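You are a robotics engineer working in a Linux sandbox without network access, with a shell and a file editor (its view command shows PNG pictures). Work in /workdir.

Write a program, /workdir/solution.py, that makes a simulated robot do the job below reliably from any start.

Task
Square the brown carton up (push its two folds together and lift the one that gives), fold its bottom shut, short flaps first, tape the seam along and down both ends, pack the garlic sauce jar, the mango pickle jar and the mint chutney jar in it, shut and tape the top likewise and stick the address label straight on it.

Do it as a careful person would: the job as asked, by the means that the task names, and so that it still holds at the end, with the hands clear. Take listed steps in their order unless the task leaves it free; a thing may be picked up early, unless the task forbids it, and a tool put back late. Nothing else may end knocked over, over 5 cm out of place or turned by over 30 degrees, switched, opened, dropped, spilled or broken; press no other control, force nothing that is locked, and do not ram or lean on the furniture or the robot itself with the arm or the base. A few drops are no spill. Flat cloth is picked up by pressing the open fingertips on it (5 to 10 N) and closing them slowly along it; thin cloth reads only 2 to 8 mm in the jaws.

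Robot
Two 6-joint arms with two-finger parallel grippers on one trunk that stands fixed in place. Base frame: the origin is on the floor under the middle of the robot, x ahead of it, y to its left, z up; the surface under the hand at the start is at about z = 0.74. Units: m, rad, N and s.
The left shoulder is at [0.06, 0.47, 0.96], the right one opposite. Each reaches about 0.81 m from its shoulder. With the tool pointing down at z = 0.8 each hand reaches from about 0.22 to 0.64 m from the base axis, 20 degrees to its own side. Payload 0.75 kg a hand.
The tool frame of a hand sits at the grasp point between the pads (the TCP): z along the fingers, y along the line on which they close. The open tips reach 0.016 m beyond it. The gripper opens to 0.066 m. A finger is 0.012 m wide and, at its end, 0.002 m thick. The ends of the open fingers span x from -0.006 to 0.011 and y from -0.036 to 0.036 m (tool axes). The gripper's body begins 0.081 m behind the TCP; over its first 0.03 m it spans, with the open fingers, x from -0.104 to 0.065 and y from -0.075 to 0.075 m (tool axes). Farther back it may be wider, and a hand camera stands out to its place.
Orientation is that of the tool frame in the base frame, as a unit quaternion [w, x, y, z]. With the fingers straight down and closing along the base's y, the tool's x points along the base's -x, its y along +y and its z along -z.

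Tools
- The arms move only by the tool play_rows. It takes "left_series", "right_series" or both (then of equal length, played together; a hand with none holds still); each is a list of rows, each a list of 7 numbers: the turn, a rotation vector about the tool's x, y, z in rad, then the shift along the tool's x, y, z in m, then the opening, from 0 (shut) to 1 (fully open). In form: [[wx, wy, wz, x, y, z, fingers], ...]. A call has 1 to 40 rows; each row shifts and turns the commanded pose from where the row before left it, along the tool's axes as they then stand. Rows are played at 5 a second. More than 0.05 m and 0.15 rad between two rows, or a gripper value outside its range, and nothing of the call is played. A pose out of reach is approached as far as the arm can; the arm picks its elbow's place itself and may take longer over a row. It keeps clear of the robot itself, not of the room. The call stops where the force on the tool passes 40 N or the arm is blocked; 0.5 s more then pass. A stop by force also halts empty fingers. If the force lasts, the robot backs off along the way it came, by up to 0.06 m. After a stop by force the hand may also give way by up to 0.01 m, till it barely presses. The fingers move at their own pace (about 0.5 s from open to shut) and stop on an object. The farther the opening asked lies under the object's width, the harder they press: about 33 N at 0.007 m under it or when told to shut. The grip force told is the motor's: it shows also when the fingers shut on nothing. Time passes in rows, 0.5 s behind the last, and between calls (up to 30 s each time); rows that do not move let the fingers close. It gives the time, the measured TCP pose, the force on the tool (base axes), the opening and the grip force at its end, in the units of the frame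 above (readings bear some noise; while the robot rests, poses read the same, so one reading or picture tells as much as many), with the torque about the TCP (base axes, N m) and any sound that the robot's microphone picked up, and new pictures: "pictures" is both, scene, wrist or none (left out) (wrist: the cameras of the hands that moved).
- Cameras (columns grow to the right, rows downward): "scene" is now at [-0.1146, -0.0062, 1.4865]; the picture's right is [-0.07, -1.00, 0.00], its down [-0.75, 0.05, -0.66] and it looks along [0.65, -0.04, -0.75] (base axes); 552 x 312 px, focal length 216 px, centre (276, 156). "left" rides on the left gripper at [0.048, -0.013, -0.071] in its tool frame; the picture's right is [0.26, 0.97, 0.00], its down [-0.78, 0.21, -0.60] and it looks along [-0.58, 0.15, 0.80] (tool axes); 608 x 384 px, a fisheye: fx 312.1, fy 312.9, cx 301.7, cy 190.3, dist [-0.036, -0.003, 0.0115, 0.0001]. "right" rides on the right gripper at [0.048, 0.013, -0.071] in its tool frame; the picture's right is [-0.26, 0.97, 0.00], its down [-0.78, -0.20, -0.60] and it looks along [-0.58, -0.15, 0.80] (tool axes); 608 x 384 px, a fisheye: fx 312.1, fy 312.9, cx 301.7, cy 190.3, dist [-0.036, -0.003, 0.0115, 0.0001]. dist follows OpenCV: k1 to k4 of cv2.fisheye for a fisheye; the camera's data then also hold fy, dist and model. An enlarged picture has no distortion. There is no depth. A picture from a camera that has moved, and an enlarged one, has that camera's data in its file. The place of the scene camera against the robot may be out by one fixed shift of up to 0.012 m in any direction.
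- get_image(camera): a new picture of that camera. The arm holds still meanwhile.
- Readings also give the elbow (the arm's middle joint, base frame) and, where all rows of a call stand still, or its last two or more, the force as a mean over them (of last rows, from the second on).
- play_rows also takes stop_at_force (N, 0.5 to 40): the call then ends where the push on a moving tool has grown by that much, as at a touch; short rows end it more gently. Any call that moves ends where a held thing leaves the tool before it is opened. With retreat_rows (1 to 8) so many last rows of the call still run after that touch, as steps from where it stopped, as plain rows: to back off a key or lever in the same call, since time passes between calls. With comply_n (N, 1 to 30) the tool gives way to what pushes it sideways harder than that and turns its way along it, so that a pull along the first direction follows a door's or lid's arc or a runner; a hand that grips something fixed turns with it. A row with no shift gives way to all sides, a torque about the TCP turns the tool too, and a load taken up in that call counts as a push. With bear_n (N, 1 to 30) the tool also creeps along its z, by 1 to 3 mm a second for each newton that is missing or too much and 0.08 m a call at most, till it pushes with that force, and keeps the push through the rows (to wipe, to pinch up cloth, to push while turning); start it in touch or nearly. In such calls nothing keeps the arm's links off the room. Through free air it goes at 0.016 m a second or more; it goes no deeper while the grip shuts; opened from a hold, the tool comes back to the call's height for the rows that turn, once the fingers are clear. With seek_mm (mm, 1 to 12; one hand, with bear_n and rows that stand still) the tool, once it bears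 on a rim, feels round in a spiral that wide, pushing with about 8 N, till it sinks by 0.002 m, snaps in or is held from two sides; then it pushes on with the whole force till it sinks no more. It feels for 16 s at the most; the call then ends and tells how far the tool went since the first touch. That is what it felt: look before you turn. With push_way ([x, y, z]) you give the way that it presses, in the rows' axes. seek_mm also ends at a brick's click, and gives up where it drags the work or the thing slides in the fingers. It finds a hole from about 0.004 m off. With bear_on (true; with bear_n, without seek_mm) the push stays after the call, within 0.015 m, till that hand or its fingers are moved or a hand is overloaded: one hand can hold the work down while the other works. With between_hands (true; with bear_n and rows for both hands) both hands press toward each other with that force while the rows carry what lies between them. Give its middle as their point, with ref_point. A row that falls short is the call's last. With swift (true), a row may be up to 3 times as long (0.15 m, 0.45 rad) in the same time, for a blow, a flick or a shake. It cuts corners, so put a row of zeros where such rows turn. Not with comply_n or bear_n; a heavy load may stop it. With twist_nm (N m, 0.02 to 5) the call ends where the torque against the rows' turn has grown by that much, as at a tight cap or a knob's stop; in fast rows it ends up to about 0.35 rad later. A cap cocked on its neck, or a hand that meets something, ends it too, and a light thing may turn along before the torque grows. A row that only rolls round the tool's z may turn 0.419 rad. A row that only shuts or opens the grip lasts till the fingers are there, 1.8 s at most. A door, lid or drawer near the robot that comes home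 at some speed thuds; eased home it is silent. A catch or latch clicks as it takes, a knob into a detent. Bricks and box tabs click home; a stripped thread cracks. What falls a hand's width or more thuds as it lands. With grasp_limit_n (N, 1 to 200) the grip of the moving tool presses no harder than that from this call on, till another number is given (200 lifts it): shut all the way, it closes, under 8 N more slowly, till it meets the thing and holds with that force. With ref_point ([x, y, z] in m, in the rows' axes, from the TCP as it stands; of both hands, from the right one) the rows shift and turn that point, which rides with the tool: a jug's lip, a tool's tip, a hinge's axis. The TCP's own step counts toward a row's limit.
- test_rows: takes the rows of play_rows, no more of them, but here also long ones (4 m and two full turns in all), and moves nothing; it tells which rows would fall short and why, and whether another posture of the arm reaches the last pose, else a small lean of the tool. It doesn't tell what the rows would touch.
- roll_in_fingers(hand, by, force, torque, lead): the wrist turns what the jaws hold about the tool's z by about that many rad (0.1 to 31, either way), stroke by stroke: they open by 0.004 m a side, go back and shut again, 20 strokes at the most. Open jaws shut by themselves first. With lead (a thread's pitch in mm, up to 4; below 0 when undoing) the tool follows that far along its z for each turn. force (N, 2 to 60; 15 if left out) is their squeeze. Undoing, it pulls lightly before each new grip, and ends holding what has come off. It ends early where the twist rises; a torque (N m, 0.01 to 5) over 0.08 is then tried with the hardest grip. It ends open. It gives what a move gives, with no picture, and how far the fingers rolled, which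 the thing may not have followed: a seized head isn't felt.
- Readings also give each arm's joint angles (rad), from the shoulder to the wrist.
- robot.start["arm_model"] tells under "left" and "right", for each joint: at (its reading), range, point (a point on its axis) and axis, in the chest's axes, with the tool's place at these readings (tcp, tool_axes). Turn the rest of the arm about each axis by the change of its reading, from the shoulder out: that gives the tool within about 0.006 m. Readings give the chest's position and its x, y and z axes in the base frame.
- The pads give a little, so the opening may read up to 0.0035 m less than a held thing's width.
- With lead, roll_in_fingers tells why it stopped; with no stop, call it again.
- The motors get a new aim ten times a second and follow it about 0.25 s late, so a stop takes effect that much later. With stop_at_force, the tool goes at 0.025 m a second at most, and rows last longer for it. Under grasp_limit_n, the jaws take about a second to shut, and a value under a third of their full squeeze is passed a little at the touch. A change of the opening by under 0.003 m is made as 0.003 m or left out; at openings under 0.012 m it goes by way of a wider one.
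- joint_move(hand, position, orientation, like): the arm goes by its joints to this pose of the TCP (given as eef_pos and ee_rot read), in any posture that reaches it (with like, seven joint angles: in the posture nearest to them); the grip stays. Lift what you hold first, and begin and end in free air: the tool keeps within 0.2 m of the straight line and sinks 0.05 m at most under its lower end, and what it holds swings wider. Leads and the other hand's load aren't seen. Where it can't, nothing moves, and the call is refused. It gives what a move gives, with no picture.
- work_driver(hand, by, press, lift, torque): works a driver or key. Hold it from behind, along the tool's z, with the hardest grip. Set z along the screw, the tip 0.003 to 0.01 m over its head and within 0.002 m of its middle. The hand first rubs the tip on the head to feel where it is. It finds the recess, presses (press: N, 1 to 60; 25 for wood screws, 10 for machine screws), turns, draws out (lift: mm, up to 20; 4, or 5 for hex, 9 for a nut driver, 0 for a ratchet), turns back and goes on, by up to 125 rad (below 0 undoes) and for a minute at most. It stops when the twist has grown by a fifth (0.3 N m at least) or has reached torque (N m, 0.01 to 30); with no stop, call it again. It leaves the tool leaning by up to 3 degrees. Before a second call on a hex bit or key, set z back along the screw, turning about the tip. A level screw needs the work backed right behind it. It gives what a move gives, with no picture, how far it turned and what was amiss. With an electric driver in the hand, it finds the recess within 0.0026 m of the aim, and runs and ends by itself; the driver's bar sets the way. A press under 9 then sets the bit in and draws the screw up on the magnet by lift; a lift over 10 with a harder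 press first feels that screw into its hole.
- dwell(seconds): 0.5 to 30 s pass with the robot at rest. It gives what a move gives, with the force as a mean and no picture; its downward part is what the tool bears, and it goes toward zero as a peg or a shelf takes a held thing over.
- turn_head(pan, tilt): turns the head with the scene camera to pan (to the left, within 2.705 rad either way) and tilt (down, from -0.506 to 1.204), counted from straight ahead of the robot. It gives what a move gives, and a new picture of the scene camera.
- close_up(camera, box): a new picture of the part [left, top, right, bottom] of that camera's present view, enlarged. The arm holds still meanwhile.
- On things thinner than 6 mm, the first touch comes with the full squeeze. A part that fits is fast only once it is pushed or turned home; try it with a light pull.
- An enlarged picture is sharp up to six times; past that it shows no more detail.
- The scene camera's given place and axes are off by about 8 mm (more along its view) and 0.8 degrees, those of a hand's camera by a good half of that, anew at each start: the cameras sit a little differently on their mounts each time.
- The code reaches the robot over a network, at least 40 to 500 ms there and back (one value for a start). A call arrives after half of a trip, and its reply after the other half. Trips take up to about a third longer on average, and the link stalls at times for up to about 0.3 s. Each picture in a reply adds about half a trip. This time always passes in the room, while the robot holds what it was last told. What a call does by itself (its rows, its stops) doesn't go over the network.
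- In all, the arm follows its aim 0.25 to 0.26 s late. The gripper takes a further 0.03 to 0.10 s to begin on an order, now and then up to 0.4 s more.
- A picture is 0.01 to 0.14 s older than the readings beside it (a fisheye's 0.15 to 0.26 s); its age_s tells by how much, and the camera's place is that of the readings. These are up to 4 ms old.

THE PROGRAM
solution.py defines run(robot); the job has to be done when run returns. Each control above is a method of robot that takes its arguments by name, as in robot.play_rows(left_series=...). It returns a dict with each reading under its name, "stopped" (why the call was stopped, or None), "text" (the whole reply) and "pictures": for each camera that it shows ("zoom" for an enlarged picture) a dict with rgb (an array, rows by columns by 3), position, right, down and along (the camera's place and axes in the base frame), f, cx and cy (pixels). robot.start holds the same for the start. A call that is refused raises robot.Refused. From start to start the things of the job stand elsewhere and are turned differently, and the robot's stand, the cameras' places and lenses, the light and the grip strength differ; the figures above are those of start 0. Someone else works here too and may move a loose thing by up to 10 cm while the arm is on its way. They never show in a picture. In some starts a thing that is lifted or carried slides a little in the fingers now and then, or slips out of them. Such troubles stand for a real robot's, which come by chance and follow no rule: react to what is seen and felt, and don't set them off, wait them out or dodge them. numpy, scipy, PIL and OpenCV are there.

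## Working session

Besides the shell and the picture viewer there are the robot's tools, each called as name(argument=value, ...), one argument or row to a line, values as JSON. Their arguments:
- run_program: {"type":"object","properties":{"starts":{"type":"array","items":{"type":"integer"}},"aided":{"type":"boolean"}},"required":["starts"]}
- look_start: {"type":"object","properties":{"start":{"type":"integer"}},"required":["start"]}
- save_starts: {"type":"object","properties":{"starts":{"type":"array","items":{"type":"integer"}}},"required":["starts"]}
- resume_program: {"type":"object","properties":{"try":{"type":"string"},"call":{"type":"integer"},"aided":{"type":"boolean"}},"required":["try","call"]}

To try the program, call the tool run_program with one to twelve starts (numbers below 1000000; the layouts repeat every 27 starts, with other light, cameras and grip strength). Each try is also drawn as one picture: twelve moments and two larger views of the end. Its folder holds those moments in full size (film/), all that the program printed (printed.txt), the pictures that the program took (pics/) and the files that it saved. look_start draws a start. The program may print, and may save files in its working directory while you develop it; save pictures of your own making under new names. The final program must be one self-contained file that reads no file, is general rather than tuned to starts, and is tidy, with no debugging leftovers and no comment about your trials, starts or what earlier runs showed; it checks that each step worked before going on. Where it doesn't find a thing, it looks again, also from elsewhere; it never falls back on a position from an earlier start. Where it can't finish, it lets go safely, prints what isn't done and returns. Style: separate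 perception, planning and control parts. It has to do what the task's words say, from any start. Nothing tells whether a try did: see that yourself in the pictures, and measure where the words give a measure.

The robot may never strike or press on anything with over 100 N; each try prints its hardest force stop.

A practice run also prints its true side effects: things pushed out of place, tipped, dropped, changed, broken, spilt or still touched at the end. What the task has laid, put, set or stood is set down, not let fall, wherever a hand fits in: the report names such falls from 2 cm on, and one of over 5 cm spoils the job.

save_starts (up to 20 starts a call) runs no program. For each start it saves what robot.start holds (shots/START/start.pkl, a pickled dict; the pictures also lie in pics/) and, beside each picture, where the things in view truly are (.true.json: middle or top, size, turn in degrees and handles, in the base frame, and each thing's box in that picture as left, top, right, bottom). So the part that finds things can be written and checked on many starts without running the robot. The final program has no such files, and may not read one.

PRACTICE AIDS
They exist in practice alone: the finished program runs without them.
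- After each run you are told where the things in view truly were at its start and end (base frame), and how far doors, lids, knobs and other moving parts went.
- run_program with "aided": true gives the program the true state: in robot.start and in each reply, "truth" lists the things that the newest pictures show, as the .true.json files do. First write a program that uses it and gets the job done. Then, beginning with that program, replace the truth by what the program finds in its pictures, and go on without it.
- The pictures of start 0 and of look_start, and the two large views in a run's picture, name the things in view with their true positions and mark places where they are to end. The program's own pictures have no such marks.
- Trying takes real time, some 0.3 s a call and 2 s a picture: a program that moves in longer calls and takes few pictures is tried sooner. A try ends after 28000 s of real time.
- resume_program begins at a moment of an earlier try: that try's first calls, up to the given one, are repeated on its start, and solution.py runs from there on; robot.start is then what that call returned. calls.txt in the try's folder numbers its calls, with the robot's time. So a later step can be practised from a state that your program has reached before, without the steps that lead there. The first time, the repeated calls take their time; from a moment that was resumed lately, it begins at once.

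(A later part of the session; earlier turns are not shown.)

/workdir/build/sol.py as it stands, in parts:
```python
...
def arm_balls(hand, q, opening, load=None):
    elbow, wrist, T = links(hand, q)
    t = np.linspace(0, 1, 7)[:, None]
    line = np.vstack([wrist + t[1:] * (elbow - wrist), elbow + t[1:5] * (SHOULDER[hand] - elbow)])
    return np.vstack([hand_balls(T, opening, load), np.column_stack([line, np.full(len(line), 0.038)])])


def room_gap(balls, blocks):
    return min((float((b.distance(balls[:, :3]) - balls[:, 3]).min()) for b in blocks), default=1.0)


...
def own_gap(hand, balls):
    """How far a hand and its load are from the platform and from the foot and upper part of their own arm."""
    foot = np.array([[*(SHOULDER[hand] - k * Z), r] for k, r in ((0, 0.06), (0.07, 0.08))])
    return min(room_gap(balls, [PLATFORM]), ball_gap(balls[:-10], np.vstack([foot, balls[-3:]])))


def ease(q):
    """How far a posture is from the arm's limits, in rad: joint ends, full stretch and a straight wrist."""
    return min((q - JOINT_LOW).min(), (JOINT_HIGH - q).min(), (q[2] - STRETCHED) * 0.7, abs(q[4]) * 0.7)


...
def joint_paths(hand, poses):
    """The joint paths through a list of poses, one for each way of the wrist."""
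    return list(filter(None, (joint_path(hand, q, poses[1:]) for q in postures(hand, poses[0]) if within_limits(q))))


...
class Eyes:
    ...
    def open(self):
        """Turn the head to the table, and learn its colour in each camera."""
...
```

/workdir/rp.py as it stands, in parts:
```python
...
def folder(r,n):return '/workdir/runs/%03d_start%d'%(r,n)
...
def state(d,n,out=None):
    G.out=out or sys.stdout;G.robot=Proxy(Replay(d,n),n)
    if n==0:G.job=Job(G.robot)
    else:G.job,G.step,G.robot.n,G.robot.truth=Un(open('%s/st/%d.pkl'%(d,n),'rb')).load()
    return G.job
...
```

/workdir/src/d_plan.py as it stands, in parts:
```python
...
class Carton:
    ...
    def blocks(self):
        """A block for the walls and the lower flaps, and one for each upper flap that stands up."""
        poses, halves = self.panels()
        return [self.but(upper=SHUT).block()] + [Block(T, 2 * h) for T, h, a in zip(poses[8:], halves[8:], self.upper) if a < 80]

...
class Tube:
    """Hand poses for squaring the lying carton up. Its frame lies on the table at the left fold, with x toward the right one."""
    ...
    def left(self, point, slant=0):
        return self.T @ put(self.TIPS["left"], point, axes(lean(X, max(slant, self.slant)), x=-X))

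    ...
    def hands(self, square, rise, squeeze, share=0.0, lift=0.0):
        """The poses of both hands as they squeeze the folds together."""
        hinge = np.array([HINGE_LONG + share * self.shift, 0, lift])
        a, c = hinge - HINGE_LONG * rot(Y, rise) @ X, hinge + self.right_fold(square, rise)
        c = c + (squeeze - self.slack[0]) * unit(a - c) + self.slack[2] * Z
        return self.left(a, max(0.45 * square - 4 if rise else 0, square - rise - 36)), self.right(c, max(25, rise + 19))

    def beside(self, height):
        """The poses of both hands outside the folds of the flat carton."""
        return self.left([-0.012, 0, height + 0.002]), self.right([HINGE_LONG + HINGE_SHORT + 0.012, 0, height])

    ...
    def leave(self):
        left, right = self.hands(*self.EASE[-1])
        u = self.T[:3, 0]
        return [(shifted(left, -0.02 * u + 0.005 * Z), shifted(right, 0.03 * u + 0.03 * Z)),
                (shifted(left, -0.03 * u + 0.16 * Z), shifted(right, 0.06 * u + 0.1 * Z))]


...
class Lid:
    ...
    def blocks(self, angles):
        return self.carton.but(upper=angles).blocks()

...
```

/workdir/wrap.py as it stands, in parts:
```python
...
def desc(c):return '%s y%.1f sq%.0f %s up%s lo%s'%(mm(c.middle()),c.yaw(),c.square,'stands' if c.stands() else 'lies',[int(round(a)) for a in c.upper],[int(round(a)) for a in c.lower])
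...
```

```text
truly, at the start (base frame, m): brown carton middle [0.401, -0.125, 0.742], turned -99.0 degrees; garlic sauce jar middle [0.355, 0.078, 0.782], turned 95.0 degrees; brown carton inside top [0.357, -0.118, 0.813], turned -99.0 degrees; mango pickle jar middle [0.348, 0.158, 0.782], turned 95.0 degrees; mint chutney jar middle [0.341, 0.238, 0.782], turned 95.0 degrees; address label middle [0.542, 0.202, 0.815], turned -77.0 degrees; label feeder middle [0.574, 0.21, 0.777], turned -77.0 degrees; preserves board middle [0.348, 0.158, 0.744], turned 95.0 degrees; red napkin middle [0.578, 0.476, 0.755], its own corners [[0.609, 0.51, 0.741], [0.659, 0.46, 0.741], [0.622, 0.398, 0.741], [0.486, 0.552, 0.741]], 32% lying open; brown carton left bottom flap middle [0.325, -0.077, 0.748], turned to 0.0 degrees (shut 90.0, open 0.0); brown carton front bottom flap middle [0.316, -0.111, 0.742], turned to 0.0 degrees (shut 90.0, open 0.0); brown carton left wall middle [0.407, -0.09, 0.748], turned to 2.0 degrees (shut 90.0, open 0.0); brown carton back bottom flap middle [0.294, -0.249, 0.751], turned to 0.0 degrees (shut 90.0, open 0.0); brown carton back wall middle [0.379, -0.263, 0.751], turned to 178.0 degrees (shut 90.0, open 0.0); brown carton left top flap middle [0.488, -0.103, 0.748], turned to 0.0 degrees (shut 90.0, open 0.0); brown carton front top flap middle [0.486, -0.138, 0.742], turned to 0.0 degrees (shut 90.0, open 0.0)
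truly, at the end (base frame, m): brown carton middle [0.476, -0.208, 0.742], turned -85.0 degrees; garlic sauce jar middle [0.355, 0.078, 0.782], turned 95.0 degrees; brown carton inside top [0.432, -0.212, 0.813], turned -85.0 degrees; mango pickle jar middle [0.348, 0.158, 0.782], turned 95.0 degrees; mint chutney jar middle [0.341, 0.238, 0.782], turned 95.0 degrees; address label middle [0.542, 0.202, 0.815], turned -77.0 degrees; brown carton back bottom flap middle [0.392, -0.235, 0.884], turned to 0.0 degrees (shut 90.0, open 0.0); brown carton right bottom flap middle [0.404, -0.331, 0.813], turned to -0.0 degrees (shut 90.0, open 0.0); brown carton back wall middle [0.478, -0.228, 0.884], turned to 98.1 degrees (shut 90.0, open 0.0); brown carton right wall middle [0.486, -0.324, 0.813], turned to 81.9 degrees (shut 90.0, open 0.0); red tape gun middle [0.429, -0.53, 0.769], turned 10.0 degrees; brown carton front bottom flap middle [0.39, -0.215, 0.742], turned to 0.3 degrees (shut 90.0, open 0.0); brown carton back top flap middle [0.564, -0.22, 0.884], turned to 0.1 degrees (shut 90.0, open 0.0); brown carton left bottom flap middle [0.386, -0.119, 0.813], turned to 1.2 degrees (shut 90.0, open 0.0); brown carton right top flap middle [0.568, -0.317, 0.813], turned to -0.1 degrees (shut 90.0, open 0.0); preserves board middle [0.348, 0.158, 0.744], turned 95.0 degrees
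truly, parts that move: brown carton left bottom flap turns from 90 (shut) to 0 (open) degrees: 0 at the start, 0 to 1.2 on the way, 1.2 at the end; brown carton front bottom flap turns from 90 (shut) to 0 (open) degrees: 0 at the start, 0 to 0.3 on the way, 0.3 at the end; brown carton left wall turns from 90 (shut) to 0 (open) degrees: 2 at the start, 2 to 135 on the way, 81.9 at the end; brown carton back bottom flap turns from 90 (shut) to 0 (open) degrees: 0 at the start, 0 to 0 on the way, 0 at the end; brown carton back wall turns from 90 (shut) to 0 (open) degrees: 178 at the start, 45 to 178 on the way, 98.1 at the end; brown carton left top flap turns from 90 (shut) to 0 (open) degrees: 0 at the start, 0 to 0.1 on the way, 0.1 at the end; brown carton front top flap turns from 90 (shut) to 0 (open) degrees: 0 at the start, -0.1 to 0.1 on the way, -0.1 at the end; brown carton back top flap turns from 90 (shut) to 0 (open) degrees: 0 at the start, 0 to 0.1 on the way, 0.1 at the end
17:45:34 [129] Trouble in squaring the carton up: FORCED abort
steps 0:146 1:325 cpu 30 17:55:46

start 3030: the program ran to its end; ended at 195 s after 136 calls; force stops 0; side effects: none; picture: runs/099_start3030/film.png
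truly, at the start (base frame, m): brown carton middle [0.399, -0.104, 0.742], turned -76.0 degrees; garlic sauce jar middle [0.351, 0.33, 0.782], turned -75.0 degrees; brown carton inside top [0.356, -0.115, 0.813], turned -76.0 degrees; mango pickle jar middle [0.372, 0.253, 0.782], turned -75.0 degrees; mint chutney jar middle [0.393, 0.176, 0.782], turned -75.0 degrees; address label middle [0.532, 0.211, 0.815], turned -80.0 degrees; brown carton left wall middle [0.391, -0.07, 0.748], turned to 2.0 degrees (shut 90.0, open 0.0); brown carton left bottom flap middle [0.311, -0.09, 0.748], turned to 0.0 degrees (shut 90.0, open 0.0); brown carton front bottom flap middle [0.315, -0.125, 0.742], turned to 0.0 degrees (shut 90.0, open 0.0); brown carton left top flap middle [0.471, -0.051, 0.748], turned to 0.0 degrees (shut 90.0, open 0.0); brown carton front top flap middle [0.483, -0.084, 0.742], turned to 0.0 degrees (shut 90.0, open 0.0); brown carton back wall middle [0.432, -0.241, 0.751], turned to 178.0 degrees (shut 90.0, open 0.0); brown carton back bottom flap middle [0.348, -0.261, 0.751], turned to 0.0 degrees (shut 90.0, open 0.0); brown carton back top flap middle [0.516, -0.22, 0.751], turned to 0.0 degrees (shut 90.0, open 0.0); preserves board middle [0.372, 0.253, 0.744], turned -75.0 degrees; label feeder middle [0.565, 0.217, 0.777], turned -80.0 degrees
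truly, at the end (base frame, m): brown carton middle [0.406, -0.134, 0.742], turned -76.0 degrees; garlic sauce jar middle [0.351, 0.33, 0.782], turned -75.0 degrees; brown carton inside top [0.363, -0.144, 0.813], turned -76.0 degrees; mango pickle jar middle [0.372, 0.253, 0.782], turned -75.0 degrees; mint chutney jar middle [0.393, 0.176, 0.782], turned -75.0 degrees; address label middle [0.532, 0.211, 0.815], turned -80.0 degrees; brown carton back bottom flap middle [0.353, -0.28, 0.798], turned to 0.0 degrees (shut 90.0, open 0.0); brown carton right bottom flap middle [0.366, -0.319, 0.768], turned to -0.1 degrees (shut 90.0, open 0.0); striped tea towel middle [-0.034, 0.63, 0.987], its own corners [[0.107, 0.637, 0.862], [-0.168, 0.643, 0.861], [-0.168, 0.621, 0.87], [0.106, 0.625, 0.869]], 6% lying open; brown carton back wall middle [0.437, -0.259, 0.798], turned to 157.9 degrees (shut 90.0, open 0.0); red tape gun middle [0.433, -0.495, 0.769], turned 10.0 degrees; preserves board middle [0.372, 0.253, 0.744], turned -75.0 degrees; brown carton back top flap middle [0.521, -0.239, 0.798], turned to 0.0 degrees (shut 90.0, open 0.0); brown carton front bottom flap middle [0.322, -0.154, 0.742], turned to 0.4 degrees (shut 90.0, open 0.0); brown carton left bottom flap middle [0.317, -0.113, 0.772], turned to 0.2 degrees (shut 90.0, open 0.0)
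truly, parts that move: brown carton left wall turns from 90 (shut) to 0 (open) degrees: 2 at the start, 2 to 68.7 on the way, 22.1 at the end; brown carton left bottom flap turns from 90 (shut) to 0 (open) degrees: 0 at the start, 0 to 0.2 on the way, 0.2 at the end; brown carton front bottom flap turns from 90 (shut) to 0 (open) degrees: 0 at the start, 0 to 0.4 on the way, 0.4 at the end; brown carton left top flap turns from 90 (shut) to 0 (open) degrees: 0 at the start, 0 to 0.2 on the way, 0.2 at the end; brown carton front top flap turns from 90 (shut) to 0 (open) degrees: 0 at the start, 0 to 0.3 on the way, 0.3 at the end; brown carton back wall turns from 90 (shut) to 0 (open) degrees: 178 at the start, 111.3 to 178 on the way, 157.9 at the end; brown carton back bottom flap turns from 90 (shut) to 0 (open) degrees: 0 at the start, 0 to 0 on the way, 0 at the end; brown carton back top flap turns from 90 (shut) to 0 (open) degrees: 0 at the start, 0 to 0 on the way, 0 at the end
17:47:22 [100] Trouble in squaring the carton up: FORCED abort
[110] Trouble in squaring the carton up: the hands find no way round the carton
[115] Trouble in squaring the carton up: the hands find no way round the carton
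[121] Trouble in squaring the carton up: the hands find no way round the carton
[126] Trouble in squaring the carton up: the hands find no way round the carton
[131] Trouble in squaring the carton up: the hands find no way round the carton
[136] Trouble in squaring the carton up: the hands find no way round the carton
steps 0:141 cpu 17 17:53:31

start 3037: the program ran to its end; ended at 479 s after 252 calls; force stops 0; side effects: none; picture: runs/099_start3037/film.png
truly, at the start (base frame, m): brown carton middle [0.461, -0.12, 0.742], turned -102.0 degrees; garlic sauce jar middle [0.386, 0.233, 0.782], turned 71.0 degrees; brown carton inside top [0.417, -0.11, 0.813], turned -102.0 degrees; mango pickle jar middle [0.412, 0.308, 0.782], turned 71.0 degrees; mint chutney jar middle [0.437, 0.384, 0.782], turned 71.0 degrees; address label middle [0.562, 0.185, 0.815], turned -87.0 degrees; brown carton left bottom flap middle [0.388, -0.068, 0.748], turned to 0.0 degrees (shut 90.0, open 0.0); brown carton front bottom flap middle [0.377, -0.101, 0.742], turned to 0.0 degrees (shut 90.0, open 0.0); brown carton left wall middle [0.469, -0.085, 0.748], turned to 2.0 degrees (shut 90.0, open 0.0); brown carton back bottom flap middle [0.347, -0.238, 0.751], turned to 0.0 degrees (shut 90.0, open 0.0); brown carton left top flap middle [0.549, -0.103, 0.748], turned to 0.0 degrees (shut 90.0, open 0.0); brown carton back wall middle [0.431, -0.256, 0.751], turned to 178.0 degrees (shut 90.0, open 0.0); brown carton front top flap middle [0.545, -0.138, 0.742], turned to 0.0 degrees (shut 90.0, open 0.0); preserves board middle [0.412, 0.308, 0.744], turned 71.0 degrees; brown carton back top flap middle [0.515, -0.275, 0.751], turned to 0.0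 degrees (shut 90.0, open 0.0); label feeder middle [0.595, 0.187, 0.777], turned -87.0 degrees
truly, at the end (base frame, m): brown carton middle [0.459, -0.153, 0.742], turned -76.0 degrees; garlic sauce jar middle [0.386, 0.233, 0.782], turned 71.0 degrees; brown carton inside top [0.416, -0.163, 0.813], turned -76.0 degrees; mango pickle jar middle [0.412, 0.308, 0.782], turned 71.0 degrees; mint chutney jar middle [0.437, 0.384, 0.782], turned 71.0 degrees; address label middle [0.562, 0.185, 0.815], turned -87.0 degrees; striped tea towel middle [0.016, 0.63, 0.987], its own corners [[0.157, 0.637, 0.862], [-0.118, 0.643, 0.861], [-0.118, 0.621, 0.87], [0.156, 0.625, 0.869]], 6% lying open; brown carton back bottom flap middle [0.378, -0.185, 0.885], turned to 0.0 degrees (shut 90.0, open 0.0); brown carton right bottom flap middle [0.406, -0.282, 0.813], turned to -0.0 degrees (shut 90.0, open 0.0); brown carton back wall middle [0.462, -0.165, 0.885], turned to 95.1 degrees (shut 90.0, open 0.0); red tape gun middle [0.457, -0.461, 0.769], turned 6.0 degrees; brown carton right wall middle [0.486, -0.263, 0.813], turned to 84.9 degrees (shut 90.0, open 0.0); preserves board middle [0.412, 0.308, 0.744], turned 71.0 degrees; brown carton front bottom flap middle [0.375, -0.173, 0.742], turned to 0.5 degrees (shut 90.0, open 0.0)
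truly, parts that move: brown carton left bottom flap turns from 90 (shut) to 0 (open) degrees: 0 at the start, 0 to 0.4 on the way, 0.3 at the end; brown carton front bottom flap turns from 90 (shut) to 0 (open) degrees: 0 at the start, 0 to 0.5 on the way, 0.5 at the end; brown carton left wall turns from 90 (shut) to 0 (open) degrees: 2 at the start, 2 to 135 on the way, 84.9 at the end; brown carton back bottom flap turns from 90 (shut) to 0 (open) degrees: 0 at the start, 0 to 0 on the way, 0 at the end; brown carton left top flap turns from 90 (shut) to 0 (open) degrees: 0 at the start, 0 to 0 on the way, 0 at the end; brown carton back wall turns from 90 (shut) to 0 (open) degrees: 178 at the start, 45 to 178 on the way, 95.1 at the end; brown carton front top flap turns from 90 (shut) to 0 (open) degrees: 0 at the start, 0 to 0.6 on the way, 0.5 at the end; brown carton back top flap turns from 90 (shut) to 0 (open) degrees: 0 at the start, 0 to 0 on the way, 0 at the end
17:47:22 [79] Trouble in looking the table over: the views of the carton do not agree
[191] Trouble in squaring the carton up: FORCED abort
steps 0:319 1:478 cpu 28 17:59:11

start 3028: the program ran to its end; ended at 228 s after 161 calls; force stops 0; side effects: none; picture: runs/099_start3028/film.png
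truly, at the start (base frame, m): brown carton middle [0.438, -0.125, 0.742], turned -83.0 degrees; garlic sauce jar middle [0.33, 0.068, 0.782], turned 88.0 degrees; brown carton inside top [0.394, -0.13, 0.813], turned -83.0 degrees; mango pickle jar middle [0.332, 0.148, 0.782], turned 88.0 degrees; mint chutney jar middle [0.335, 0.228, 0.782], turned 88.0 degrees; address label middle [0.459, 0.218, 0.815], turned -82.0 degrees; brown carton left bottom flap middle [0.352, -0.099, 0.748], turned to 0.0 degrees (shut 90.0, open 0.0); brown carton front bottom flap middle [0.353, -0.135, 0.742], turned to 0.0 degrees (shut 90.0, open 0.0); brown carton left wall middle [0.434, -0.09, 0.748], turned to 2.0 degrees (shut 90.0, open 0.0); brown carton back bottom flap middle [0.369, -0.274, 0.751], turned to 0.0 degrees (shut 90.0, open 0.0); preserves board middle [0.332, 0.148, 0.744], turned 88.0 degrees; brown carton back wall middle [0.455, -0.263, 0.751], turned to 178.0 degrees (shut 90.0, open 0.0); brown carton left top flap middle [0.516, -0.08, 0.748], turned to 0.0 degrees (shut 90.0, open 0.0); label feeder middle [0.492, 0.223, 0.777], turned -82.0 degrees; brown carton front top flap middle [0.524, -0.114, 0.742], turned to 0.0 degrees (shut 90.0, open 0.0); brown carton back top flap middle [0.541, -0.253, 0.751], turned to 0.0 degrees (shut 90.0, open 0.0)
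truly, at the end (base frame, m): brown carton middle [0.458, -0.166, 0.742], turned -72.0 degrees; garlic sauce jar middle [0.33, 0.068, 0.782], turned 88.0 degrees; brown carton inside top [0.416, -0.18, 0.813], turned -72.0 degrees; mango pickle jar middle [0.332, 0.148, 0.782], turned 88.0 degrees; mint chutney jar middle [0.335, 0.228, 0.782], turned 88.0 degrees; address label middle [0.459, 0.218, 0.815], turned -82.0 degrees; brown carton back bottom flap middle [0.409, -0.296, 0.834], turned to 0.0 degrees (shut 90.0, open 0.0); brown carton right bottom flap middle [0.429, -0.344, 0.787], turned to -0.0 degrees (shut 90.0, open 0.0); red tape gun middle [0.413, -0.439, 0.769], turned -7.0 degrees; brown carton back wall middle [0.491, -0.269, 0.834], turned to 140.6 degrees (shut 90.0, open 0.0); striped tea towel middle [-0.034, 0.68, 0.987], its own corners [[0.107, 0.687, 0.862], [-0.168, 0.693, 0.861], [-0.168, 0.671, 0.87], [0.106, 0.675, 0.869]], 6% lying open; brown carton left bottom flap middle [0.364, -0.142, 0.789], turned to 0.4 degrees (shut 90.0, open 0.0); brown carton front bottom flap middle [0.376, -0.193, 0.742], turned to 1.2 degrees (shut 90.0, open 0.0); label feeder middle [0.492, 0.223, 0.777], turned -82.0 degrees; preserves board middle [0.332, 0.148, 0.744], turned 88.0 degrees; brown carton back top flap middle [0.574, -0.242, 0.834], turned to -0.1 degrees (shut 90.0, open 0.0)
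truly, parts that move: brown carton left bottom flap turns from 90 (shut) to 0 (open) degrees: 0 at the start, 0 to 0.4 on the way, 0.4 at the end; brown carton front bottom flap turns from 90 (shut) to 0 (open) degrees: 0 at the start, 0 to 1.2 on the way, 1.2 at the end; brown carton left wall turns from 90 (shut) to 0 (open) degrees: 2 at the start, 2 to 94.3 on the way, 39.4 at the end; brown carton back bottom flap turns from 90 (shut) to 0 (open) degrees: 0 at the start, 0 to 0 on the way, 0 at the end; brown carton back wall turns from 90 (shut) to 0 (open) degrees: 178 at the start, 85.7 to 178 on the way, 140.6 at the end; brown carton left top flap turns from 90 (shut) to 0 (open) degrees: 0 at the start, 0 to 0.5 on the way, 0.5 at the end; brown carton front top flap turns from 90 (shut) to 0 (open) degrees: 0 at the start, 0 to 1.1 on the way, 1.1 at the end; brown carton back top flap turns from 90 (shut) to 0 (open) degrees: 0 at the start, -0.1 to 0 on the way, -0.1 at the end
17:47:22 [112] Trouble in squaring the carton up: FORCED abort
[124] Trouble in squaring the carton up: the hands find no way round the carton
[132] Trouble in squaring the carton up: the hands find no way round the carton
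[140] Trouble in squaring the carton up: the hands find no way round the carton
[147] Trouble in squaring the carton up: the hands find no way round the carton
[154] Trouble in squaring the carton up: the hands find no way round the carton
[161] Trouble in squaring the carton up: the hands find no way round the carton
steps 0:147 cpu 27 17:54:25
```

```bash
cd /workdir; for s in 3026 3047 3030 3028 3036 3037; do echo == $s; grep -v "find_jar\|find_gun\|> start\|> recover\|withdraw" runs/099_start$s/log.txt | awk '/== squaring/{p=1} p' | cut -c1-175 | sed 's/up\[0, 0, 0, 0\] lo\[0, 0, 0, 0\]//g' | awk '/no way round/{n++} n<1' | head -48; done
```

```text
== 3026
  80   144 == squaring the carton up
  80   144 > bring SQUARING
  80   144   place [(470 -200 746) y-77.0 sq2 lies  0.3146] [8s]
  80   144   > carry (470 -200 746) y-77.0 sq2 lies 
  88   169     find_carton (474 -200 746) y-78.4 sq2 lies  | TRUE (481 -196 747) y-77.9 z[0.98 0.21 0.  ] sq2  
  97   182 touch_folds slack (-4 0 -6) right z 8.7 miss 0.4 
 106   191 lift_fold (26, 0.046) below 0.0010 
 106   191 bend slant 20 shift 0.08 (26, 0.046)
 107   193   key 1 q2 1.00 FL [ -2.   8. -10.] FR [ 0. -5. -8.] sq 43
 109   194 PRINT Trouble in squaring the carton up: FORCED abort
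 120   203   find_carton (478 -194 759) y-77.9 sq12 lies  | TRUE (485 -190 759) y-77.0 z[0.97 0.23 0.04] sq12  
 131   219 touch_folds slack (-8 0 -9) right z 30.4 miss 1.7 
 132   221 lift_fold None below 0.0020 
 139   230 find_carton (484 -208 754) y-77.4 sq9 lies  | TRUE (490 -204 755) y-76.7 z[0.97 0.23 0.02] sq9  
 139   230 > bring SQUARING
 139   230   place [(470 -200 754) y-77.0 sq9 lies  0.3146] [8s]
 139   230   > carry (470 -200 754) y-77.0 sq9 lies 
 147   253     find_carton (471 -201 750) y-77.8 sq5 lies  | TRUE (478 -197 751) y-77.2 z[0.98 0.22 0.02] sq6  
 156   266 touch_folds slack (-4 -0 -10) right z 13.1 miss 0.0 
 161   271 lift_fold (20, 0.038400000000000004) below 0.0020 
 161   271 bend slant 20 shift 0.08 (20, 0.038400000000000004)
 162   272   key 1 q2 1.02 FL [ -2.   4. -11.] FR [ 0. -4. -8.] sq 31
 163   274   key 2 q2 0.94 FL [-2.  5. -9.] FR [-13.  -3.   4.] sq 46
 164   276 STOPPED stopped in row 5 (left hand): the force on the tool passed its limit at 40 N (the readings are from after the stop); the commanded pose is now the measured 
 166   277 PRINT Trouble in squaring the carton up: stopped in row 5 (left hand): the force on the tool passed its limit at 40 N (the readings are from after the stop)
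 176   286   find_carton (486 -269 764) y-73.6 sq17 lies  | TRUE (494 -265 765) y-73.5 z[0.96 0.28 0.  ] sq17  
== 3047
  78   158 == squaring the carton up
  78   158 > bring SQUARING
  78   158   place [(485 -110 746) y-84.0 sq2 lies  0.3102] [5s]
  78   158   > carry (485 -110 746) y-84.0 sq2 lies 
  86   187     find_carton (484 -113 746) y-82.2 sq2 lies   
  95   202 touch_folds slack (-3 0 -9) right z 7.9 miss -0.3 
 104   213 lift_fold (26, 0.046) below 0.0010 
 104   213 bend slant 20 shift 0.08 (26, 0.046)
 105   215   key 1 q2 1.10 FL [ 2.  3. -8.] FR [-0. -4. -6.] sq 38
 106   217   key 2 q2 1.02 FL [-1.  4. -8.] FR [21.  2. -5.] sq 68
 107   218   key 3 q2 0.98 FL [-16.  16.   1.] FR [-3. -1. -7.] sq 94
 108   220   key 4 q2 0.97 FL [-18.  15.   2.] FR [-10.  -4.   1.] sq 125
 109   222   key 5 q2 1.10 FL [ 7. -1.  1.] FR [-17. -10.   1.] sq 135
 111   224 PRINT Trouble in squaring the carton up: FORCED abort
 122   235   find_carton (477 -101 811) y-74.2 sq75 lies  | TRUE (480 -97 811) y-72.6 z[0.95 0.3  0.01] sq74  
 132   258 touch_folds slack (-1 0 -23) right z 131.1 miss -0.6 
 132   258 bend slant 12 shift 0.08 (np.float64(74.86188058120152), 0.0)
 133   260   key 1 q2 0.93 FL [-17.  18.   1.] FR [-21.  -1.   0.] sq 70
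 134   262   key 2 q2 0.92 FL [-13.  14.   3.] FR [18.  2. -0.] sq 64
 135   264   key 3 q2 1.07 FL [ 13. -13.  -7.] FR [18.  1. -2.] sq 64
 137   269   key 4 q2 1.14 FL [ 14. -14.  -6.] FR [-3. -1. -7.] sq 61
 138   271   key 5 q2 1.21 FL [ 2. -2.  4.] FR [-1. -1. -8.] sq 48
 139   273   key 6 q2 1.23 FL [ 2. -3.  8.] FR [ 3.  1. -6.] sq 30
 149   290 find_carton (497 -182 787) y-77.4 sq38 lies  | TRUE (500 -176 788) y-75.9 z[0.97 0.24 0.03] sq39 rb1 
== 3030
  77   141 == squaring the carton up
  77   141 > bring SQUARING
  86   158 touch_folds slack (-4 0 -3) right z 8.7 miss -0.1 
  96   169 lift_fold (32, 0.04) below 0.0010 
  96   169 bend slant 12 shift 0.08 (32, 0.04)
  97   171   key 1 q2 1.26 FL [ 13. -14.  -8.] FR [-1. -4. -8.] sq 45
  98   173   key 2 q2 1.27 FL [ 0.  2. -6.] FR [-13.  -2.   1.] sq 69
 100   174 PRINT Trouble in squaring the carton up: FORCED abort
 104   180     heard thud
 110   183   find_carton (424 -196 770) y-76.1 sq22 lies  | TRUE (423 -196 770) y-76.2 z[0.97 0.24 0.  ] sq22  
== 3028
  79   147 == squaring the carton up
  79   147 > bring SQUARING
  79   147   place [(440 -155 746) y-77.0 sq2 lies  0.2246] [6s]
  79   147   > carry (440 -155 746) y-77.0 sq2 lies 
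  87   172     find_carton (444 -158 746) y-77.4 sq2 lies  | TRUE (447 -158 746) y-77.0 z[ 0.97  0.23 -0.  ] sq2  
  98   188 touch_folds slack (-4 0 -3) right z 10.2 miss 0.1 
 107   197 lift_fold (26, 0.046) below 0.0010 
 107   197 bend slant 12 shift 0.11 (26, 0.046)
 108   199   key 1 q2 1.11 FL [ 16. -16.  -8.] FR [ 1. -5. -8.] sq 42
 109   201   key 2 q2 1.07 FL [-2.  2. -7.] FR [-10.  -2.   2.] sq 69
 110   202   key 3 q2 0.95 FL [-15.  19.   2.] FR [-13.  -1.   0.] sq 94
 112   204 PRINT Trouble in squaring the carton up: FORCED abort
 124   213   find_carton (472 -217 787) y-71.7 sq39 lies  | TRUE (476 -217 788) y-72.1 z[0.95 0.31 0.  ] sq39 fb1 
== 3036
  80   146 == squaring the carton up
  80   146 > bring SQUARING
  80   146   place [(455 -140 746) y-77.0 sq2 lies  0.1441] [9s]
  80   146   > move_gun_aside
  80   146     > take_gun
  89   174       grasp right tape gun gap 0.0218 miss (-3 0 -1) 
  90   176     > lay_gun (420 -535 769)
  98   191     find_carton (389 -198 746) y-99.2 sq2 lies  | TRUE (390 -193 746) y-99.3 z[ 0.99 -0.16 -0.01] sq2  
  98   191   place [(470 -155 746) y-84.0 sq2 lies  0.3102] 
  98   191   > carry (470 -155 746) y-84.0 sq2 lies 
 106   211     find_carton (469 -153 746) y-85.2 sq2 lies  | TRUE (470 -149 746) y-84.8 z[ 1.    0.09 -0.  ] sq2  
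 115   225 touch_folds slack (-5 0 -6) right z 8.5 miss -0.1 
 125   236 lift_fold (32, 0.04) below 0.0010 
 125   236 bend slant 20 shift 0.08 (32, 0.04)
 126   237   key 1 q2 1.07 FL [ -1.   6. -10.] FR [ 0. -4. -8.] sq 44
 127   239   key 2 q2 0.99 FL [-0.  4. -7.] FR [12. -1. -3.] sq 69
 129   241 PRINT Trouble in squaring the carton up: FORCED abort
 133   246     heard thud
 140   250   find_carton (469 -201 770) y-84.0 sq22 lies  | TRUE (470 -196 770) y-83.2 z[0.99 0.12 0.01] sq22  
 149   265 touch_folds slack (-7 0 -13) right z 49.0 miss 0.2 
 150   267 lift_fold None below 0.0020 
 157   276 find_carton (473 -217 760) y-83.9 sq14 lies  | TRUE (474 -212 760) y-83.5 z[0.99 0.11 0.01] sq14  
 166   290 touch_folds slack (-2 0 -10) right z 31.3 miss -0.3 
 168   294 lift_fold (20, 0.038400000000000004) below 0.0020 
 168   294 bend slant 20 shift 0.05 (20, 0.038400000000000004)
 169   295   key 1 q2 0.81 FL [ 1. -1. -9.] FR [-1. -2. -9.] sq 38
 170   297   key 2 q2 0.78 FL [ 2. -1. -7.] FR [-13.  -1.   1.] sq 53
 171   299   key 3 q2 0.82 FL [ 21. -19.  -6.] FR [-0. -8. -6.] sq 73
 172   300   key 4 q2 0.88 FL [ 8. -6.  3.] FR [ 4. -1.  4.] sq 125
 173   302   key 5 q2 1.03 FL [13. -8. -7.] FR [ 4. -8.  5.] sq 135
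 175   306   key 6 q2 1.09 FL [ 15. -16.  -9.] FR [-0. -2. -8.] sq 128
 187   325 find_carton (477 -222 813) y-85.5 sq83 lies  | TRUE (478 -218 813) y-85.7 z[ 1.    0.08 -0.  ] sq82 lb1 
 187   325 stop
== 3037
 162   319 == squaring the carton up
 162   319 > bring SQUARING
 162   319   place [(455 -110 746) y-77.0 sq2 lies  0.4092] 
 162   319   > carry (455 -110 746) y-77.0 sq2 lies 
 170   342     find_carton (457 -112 746) y-79.6 sq2 lies   
 179   358 touch_folds slack (-3 0 -4) right z 9.6 miss 0.9 
 188   369 lift_fold (26, 0.046) below 0.0010 
 188   369 bend slant 12 shift 0.08 (26, 0.046)
 189   370   key 1 q2 1.35 FL [ 15. -13.  -8.] FR [-1. -4. -7.] sq 46
 191   373 PRINT Trouble in squaring the carton up: FORCED abort
 201   382   find_carton (457 -109 761) y-75.9 sq14 lies  | TRUE (451 -110 761) y-75.0 z[0.97 0.26 0.04] sq14  
 211   405 touch_folds slack (-9 -0 -9) right z 35.7 miss 1.2 
 212   407 lift_fold None below 0.0020 
 219   420 find_carton (462 -123 755) y-75.4 sq9 lies   
 219   420 > bring SQUARING
 230   439 touch_folds slack (-7 0 -8) right z 22.1 miss -0.6 
 233   444 lift_fold (20, 0.038400000000000004) below 0.0020 
 233   444 bend slant 12 shift 0.08 (20, 0.038400000000000004)
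 234   445   key 1 q2 1.32 FL [ 16. -13.  -8.] FR [ 0. -4. -7.] sq 37
 235   447   key 2 q2 1.33 FL [-4.  7. -9.] FR [-13.  -6.   2.] sq 51
 236   449   key 3 q2 1.31 FL [-18.  26.   0.] FR [ -3. -10.  -2.] sq 74
 237   451   key 4 q2 1.28 FL [-14.  15.   4.] FR [ 3. -1.  4.] sq 127
 238   453   key 5 q2 1.40 FL [-0.  6.  5.] FR [  7. -10.   6.] sq 135
 240   457   key 6 q2 1.45 FL [ 8. -8. -5.] FR [ 0. -1. -8.] sq 130
 252   478 find_carton (468 -157 813) y-76.8 sq86 lies  | TRUE (461 -159 813) y-75.6 z[0.97 0.25 0.  ] sq85  
 252   478 stop
```

```bash
cd /workdir; cat > tmp/q10.py <<'E'
import sys;sys.path.insert(0,"/workdir")
from rp import *
for n,c in [(3030,110),(3028,124),(3026,176),(3047,149)]:
    job=state(folder(99,n),c,open('/dev/null','w'));ca=job.table.carton;blocks=job.table.blocks();print(n,desc(ca))
    for aside,shift,slant in [(0,0.02,12),(0,0.02,20),(-0.032,-0.01,20)]:
        tube=Tube(ca,aside,shift,slant)
        keys=[(tube.left([tube.SLIDE,0,0]),tube.hands(11,0,0.02)[1])]+[tube.hands(*k) for k in tube.BEND+tube.EASE]
        poses=list(zip(*[tube.beside(0.17),tube.beside(0.004)]+keys+tube.leave()))
        for h,p,op in zip(HANDS,poses,(0.4,1.0)):
            for path in joint_paths(h,list(p))[:1] or [None]:
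                if path is None:print('  ',h,'no path');continue
                r=np.array([[ease(q)/.25,room_gap(b,blocks)/.03,own_gap(h,b)/.03,(0.01+room_gap(b[FINGERS:FINGERS+len(HAND_BALLS)],[TABLE_TOP]))/.03] for q in path for b in [arm_balls(h,q,op,None)]])
                print('  ',aside,shift,slant,h,r.min(0).round(2),r.argmin(0),len(r))
E
python3 tmp/q10.py
```

```text
3030 (424 -196 770) y-76.1 sq22 lies up[0, 0, 0, 0] lo[0, 0, 0, 0]
   0 0.02 12 left [0.79 0.64 3.76 0.44] [ 2 10 16 10] 18
   0 0.02 12 right [ 2.46 -0.25  5.09  2.71] [1 1 1 1] 18
   0 0.02 20 left [0.83 0.64 3.76 0.44] [15 10 16 10] 18
   0 0.02 20 right [ 2.46 -0.25  5.09  2.71] [1 1 1 1] 18
   -0.032 -0.01 20 left [0.81 0.97 2.48 0.44] [ 6 16 16 10] 18
   -0.032 -0.01 20 right [ 2.4  -0.25  5.25  2.71] [1 1 1 1] 18
3028 (472 -217 787) y-71.7 sq39 lies up[0, 0, 0, 0] lo[0, 0, 0, 0]
   left no path
   0 0.02 12 right [1.66 0.04 4.64 2.71] [17  1  1  1] 18
   left no path
   0 0.02 20 right [1.66 0.04 4.64 2.71] [17  1  1  1] 18
   -0.032 -0.01 20 left [ 0.47 -0.64  3.57  0.44] [ 2 16 16 10] 18
   -0.032 -0.01 20 right [ 2.09 -0.4   4.86  2.71] [1 1 1 1] 18
3026 (486 -269 764) y-73.6 sq17 lies up[0, 0, 0, 0] lo[0, 0, 0, 0]
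   left no path
   0 0.02 12 right [ 1.63 -1.09  4.61  2.71] [17  1  1  1] 18
   left no path
   0 0.02 20 right [ 1.63 -1.09  4.61  2.71] [17  1  1  1] 18
   left no path
   -0.032 -0.01 20 right [ 2.05 -0.87  4.83  2.71] [1 1 1 1] 18
3047 (497 -182 787) y-77.4 sq38 lies up[0, 0, 0, 0] lo[0, 0, 0, 0]
   left no path
   0 0.02 12 right [1.54 0.05 4.64 2.71] [17  1  1  1] 18
   left no path
   0 0.02 20 right [1.54 0.05 4.64 2.71] [17  1  1  1] 18
   -0.032 -0.01 20 left [ 0.66 -0.27  3.79  0.44] [ 2 10  2 10] 18
   -0.032 -0.01 20 right [ 2.1  -0.44  4.86  2.71] [1 1 1 1] 18
```

View /workdir/runs/099_start3030/film.png

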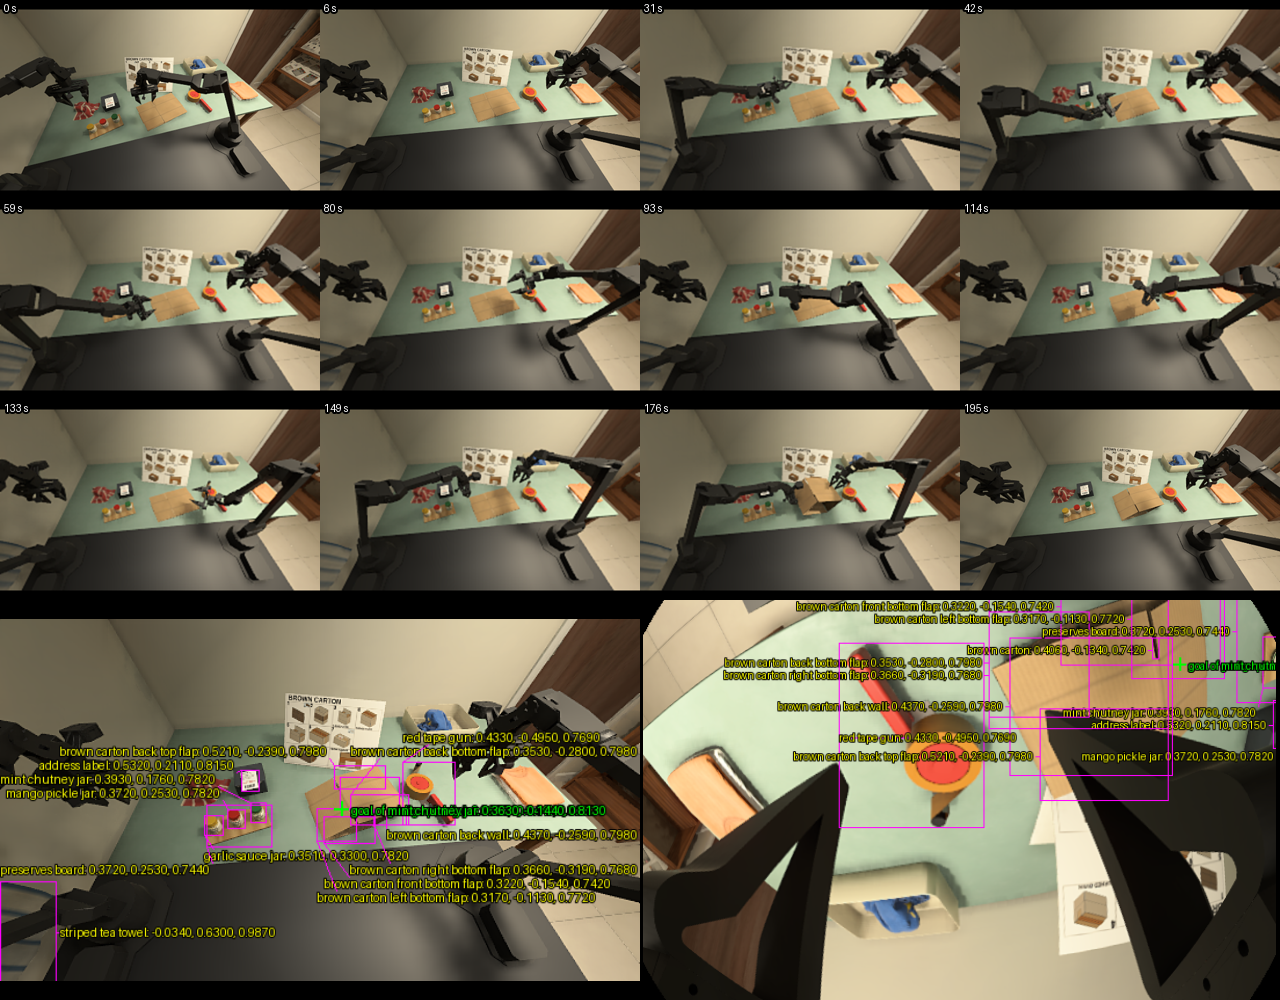

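```bash
cd /workdir; grep -n "flat()" src/*.py; sed -n 60,120p src/d_plan.py
```

```text
src/d_plan.py:89:        return self.flat() or (self.stands() and min(self.upper) > 70)
src/d_plan.py:297:    shifts = (0.08, 0.05, 0.11) if carton.flat() else (0.08, 0.05, 0.02, -0.01)
src/d_plan.py:313:    ways, flat = [], path[0].flat()
src/d_plan.py:684:    path = carton.path_to(goal, 0 if carton.stands() or carton.flat() else -90)
src/d_plan.py:713:        roll = 0 if carton.stands() else -90 if carton.flat() else 180
src/g_job.py:370:            if table.carton.flat():
        return [self.but(upper=SHUT).block()] + [Block(T, 2 * h) for T, h, a in zip(poses[8:], halves[8:], self.upper) if a < 80]

    def corners(self):
        """The corners of each panel."""
        poses, halves = self.panels()
        return np.einsum("nij,nkj->nki", poses[:, :3, :3], CORNERS * halves[:, None]) + poses[:, None, :3, 3]

    def rested(self):
        """The carton raised or lowered till it rests on the table."""
        return self.but(K=shifted(self.K, (TABLE - self.corners()[..., 2].min()) * Z))

    def placed(self, middle, yaw, roll=0.0):
        """The carton at rest at this place, rolled about its length from standing."""
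        return self.but(K=pose([middle[0], middle[1], 0], rot(Z, yaw) @ rot(X, roll))).rested()

    def folded(self, side, angle):
        return self.but(upper=[angle if i == side else a for i, a in enumerate(self.upper)])

    def stands(self):
        return self.K[2, 2] > 0.7

    def flat(self):
        return self.square < 12

    def taped(self):
        return tuple(self.upper) == SHUT

    def slides(self):
        """Whether it has no flap that stands up to be taken by, so that it has to be slid."""
        return self.flat() or (self.stands() and min(self.upper) > 70)

    def middle(self):
        return self.K[:3, 3]

    def turned_over(self):
        """The same carton, told from its other end."""
        lower, upper = ([a[NEAR], a[RIGHT], a[FAR], a[LEFT]] for a in (self.upper, self.lower))
        return Carton(self.K @ pose([0, 0, 0], rot(X, 180)), lower, upper, 180 - self.square)

    def upright(self):
        return self.turned_over() if self.K[2, 2] < -0.7 else self

    def yaw(self):
        return yaw_of(self.K[:3, 0])

    def path_to(self, goal, roll=0.0, height=0.13):
        """The carton's states as it is slid to a goal or, with a roll about its length, lifted, rolled and set down."""
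        start, yaw = self.K, (goal.yaw() - self.yaw() + 180) % 360 - 180
        path = []
        for t in np.linspace(0, 1, int(max(abs(roll) / 15, abs(yaw) / 12, apart(start, goal.K)[0] / 0.04, 1)) + 2):
            state = self.but(K=pose(start[:3, 3] * (1 - t) + goal.K[:3, 3] * t, rot(Z, yaw * t) @ start[:3, :3] @ rot(X, roll * t)))
            if roll:
                state.K[2, 3] = max(state.rested().K[2, 3] + 0.02, TABLE + height)
            path.append(state)
        return [self] + path + [goal] if roll else path


def lying_flat(middle, yaw, square=FLAT):
    """The carton as it lies on a long wall, with this angle between its walls."""
    return Carton(np.eye(4), square=square).placed(middle, yaw, -90)
```

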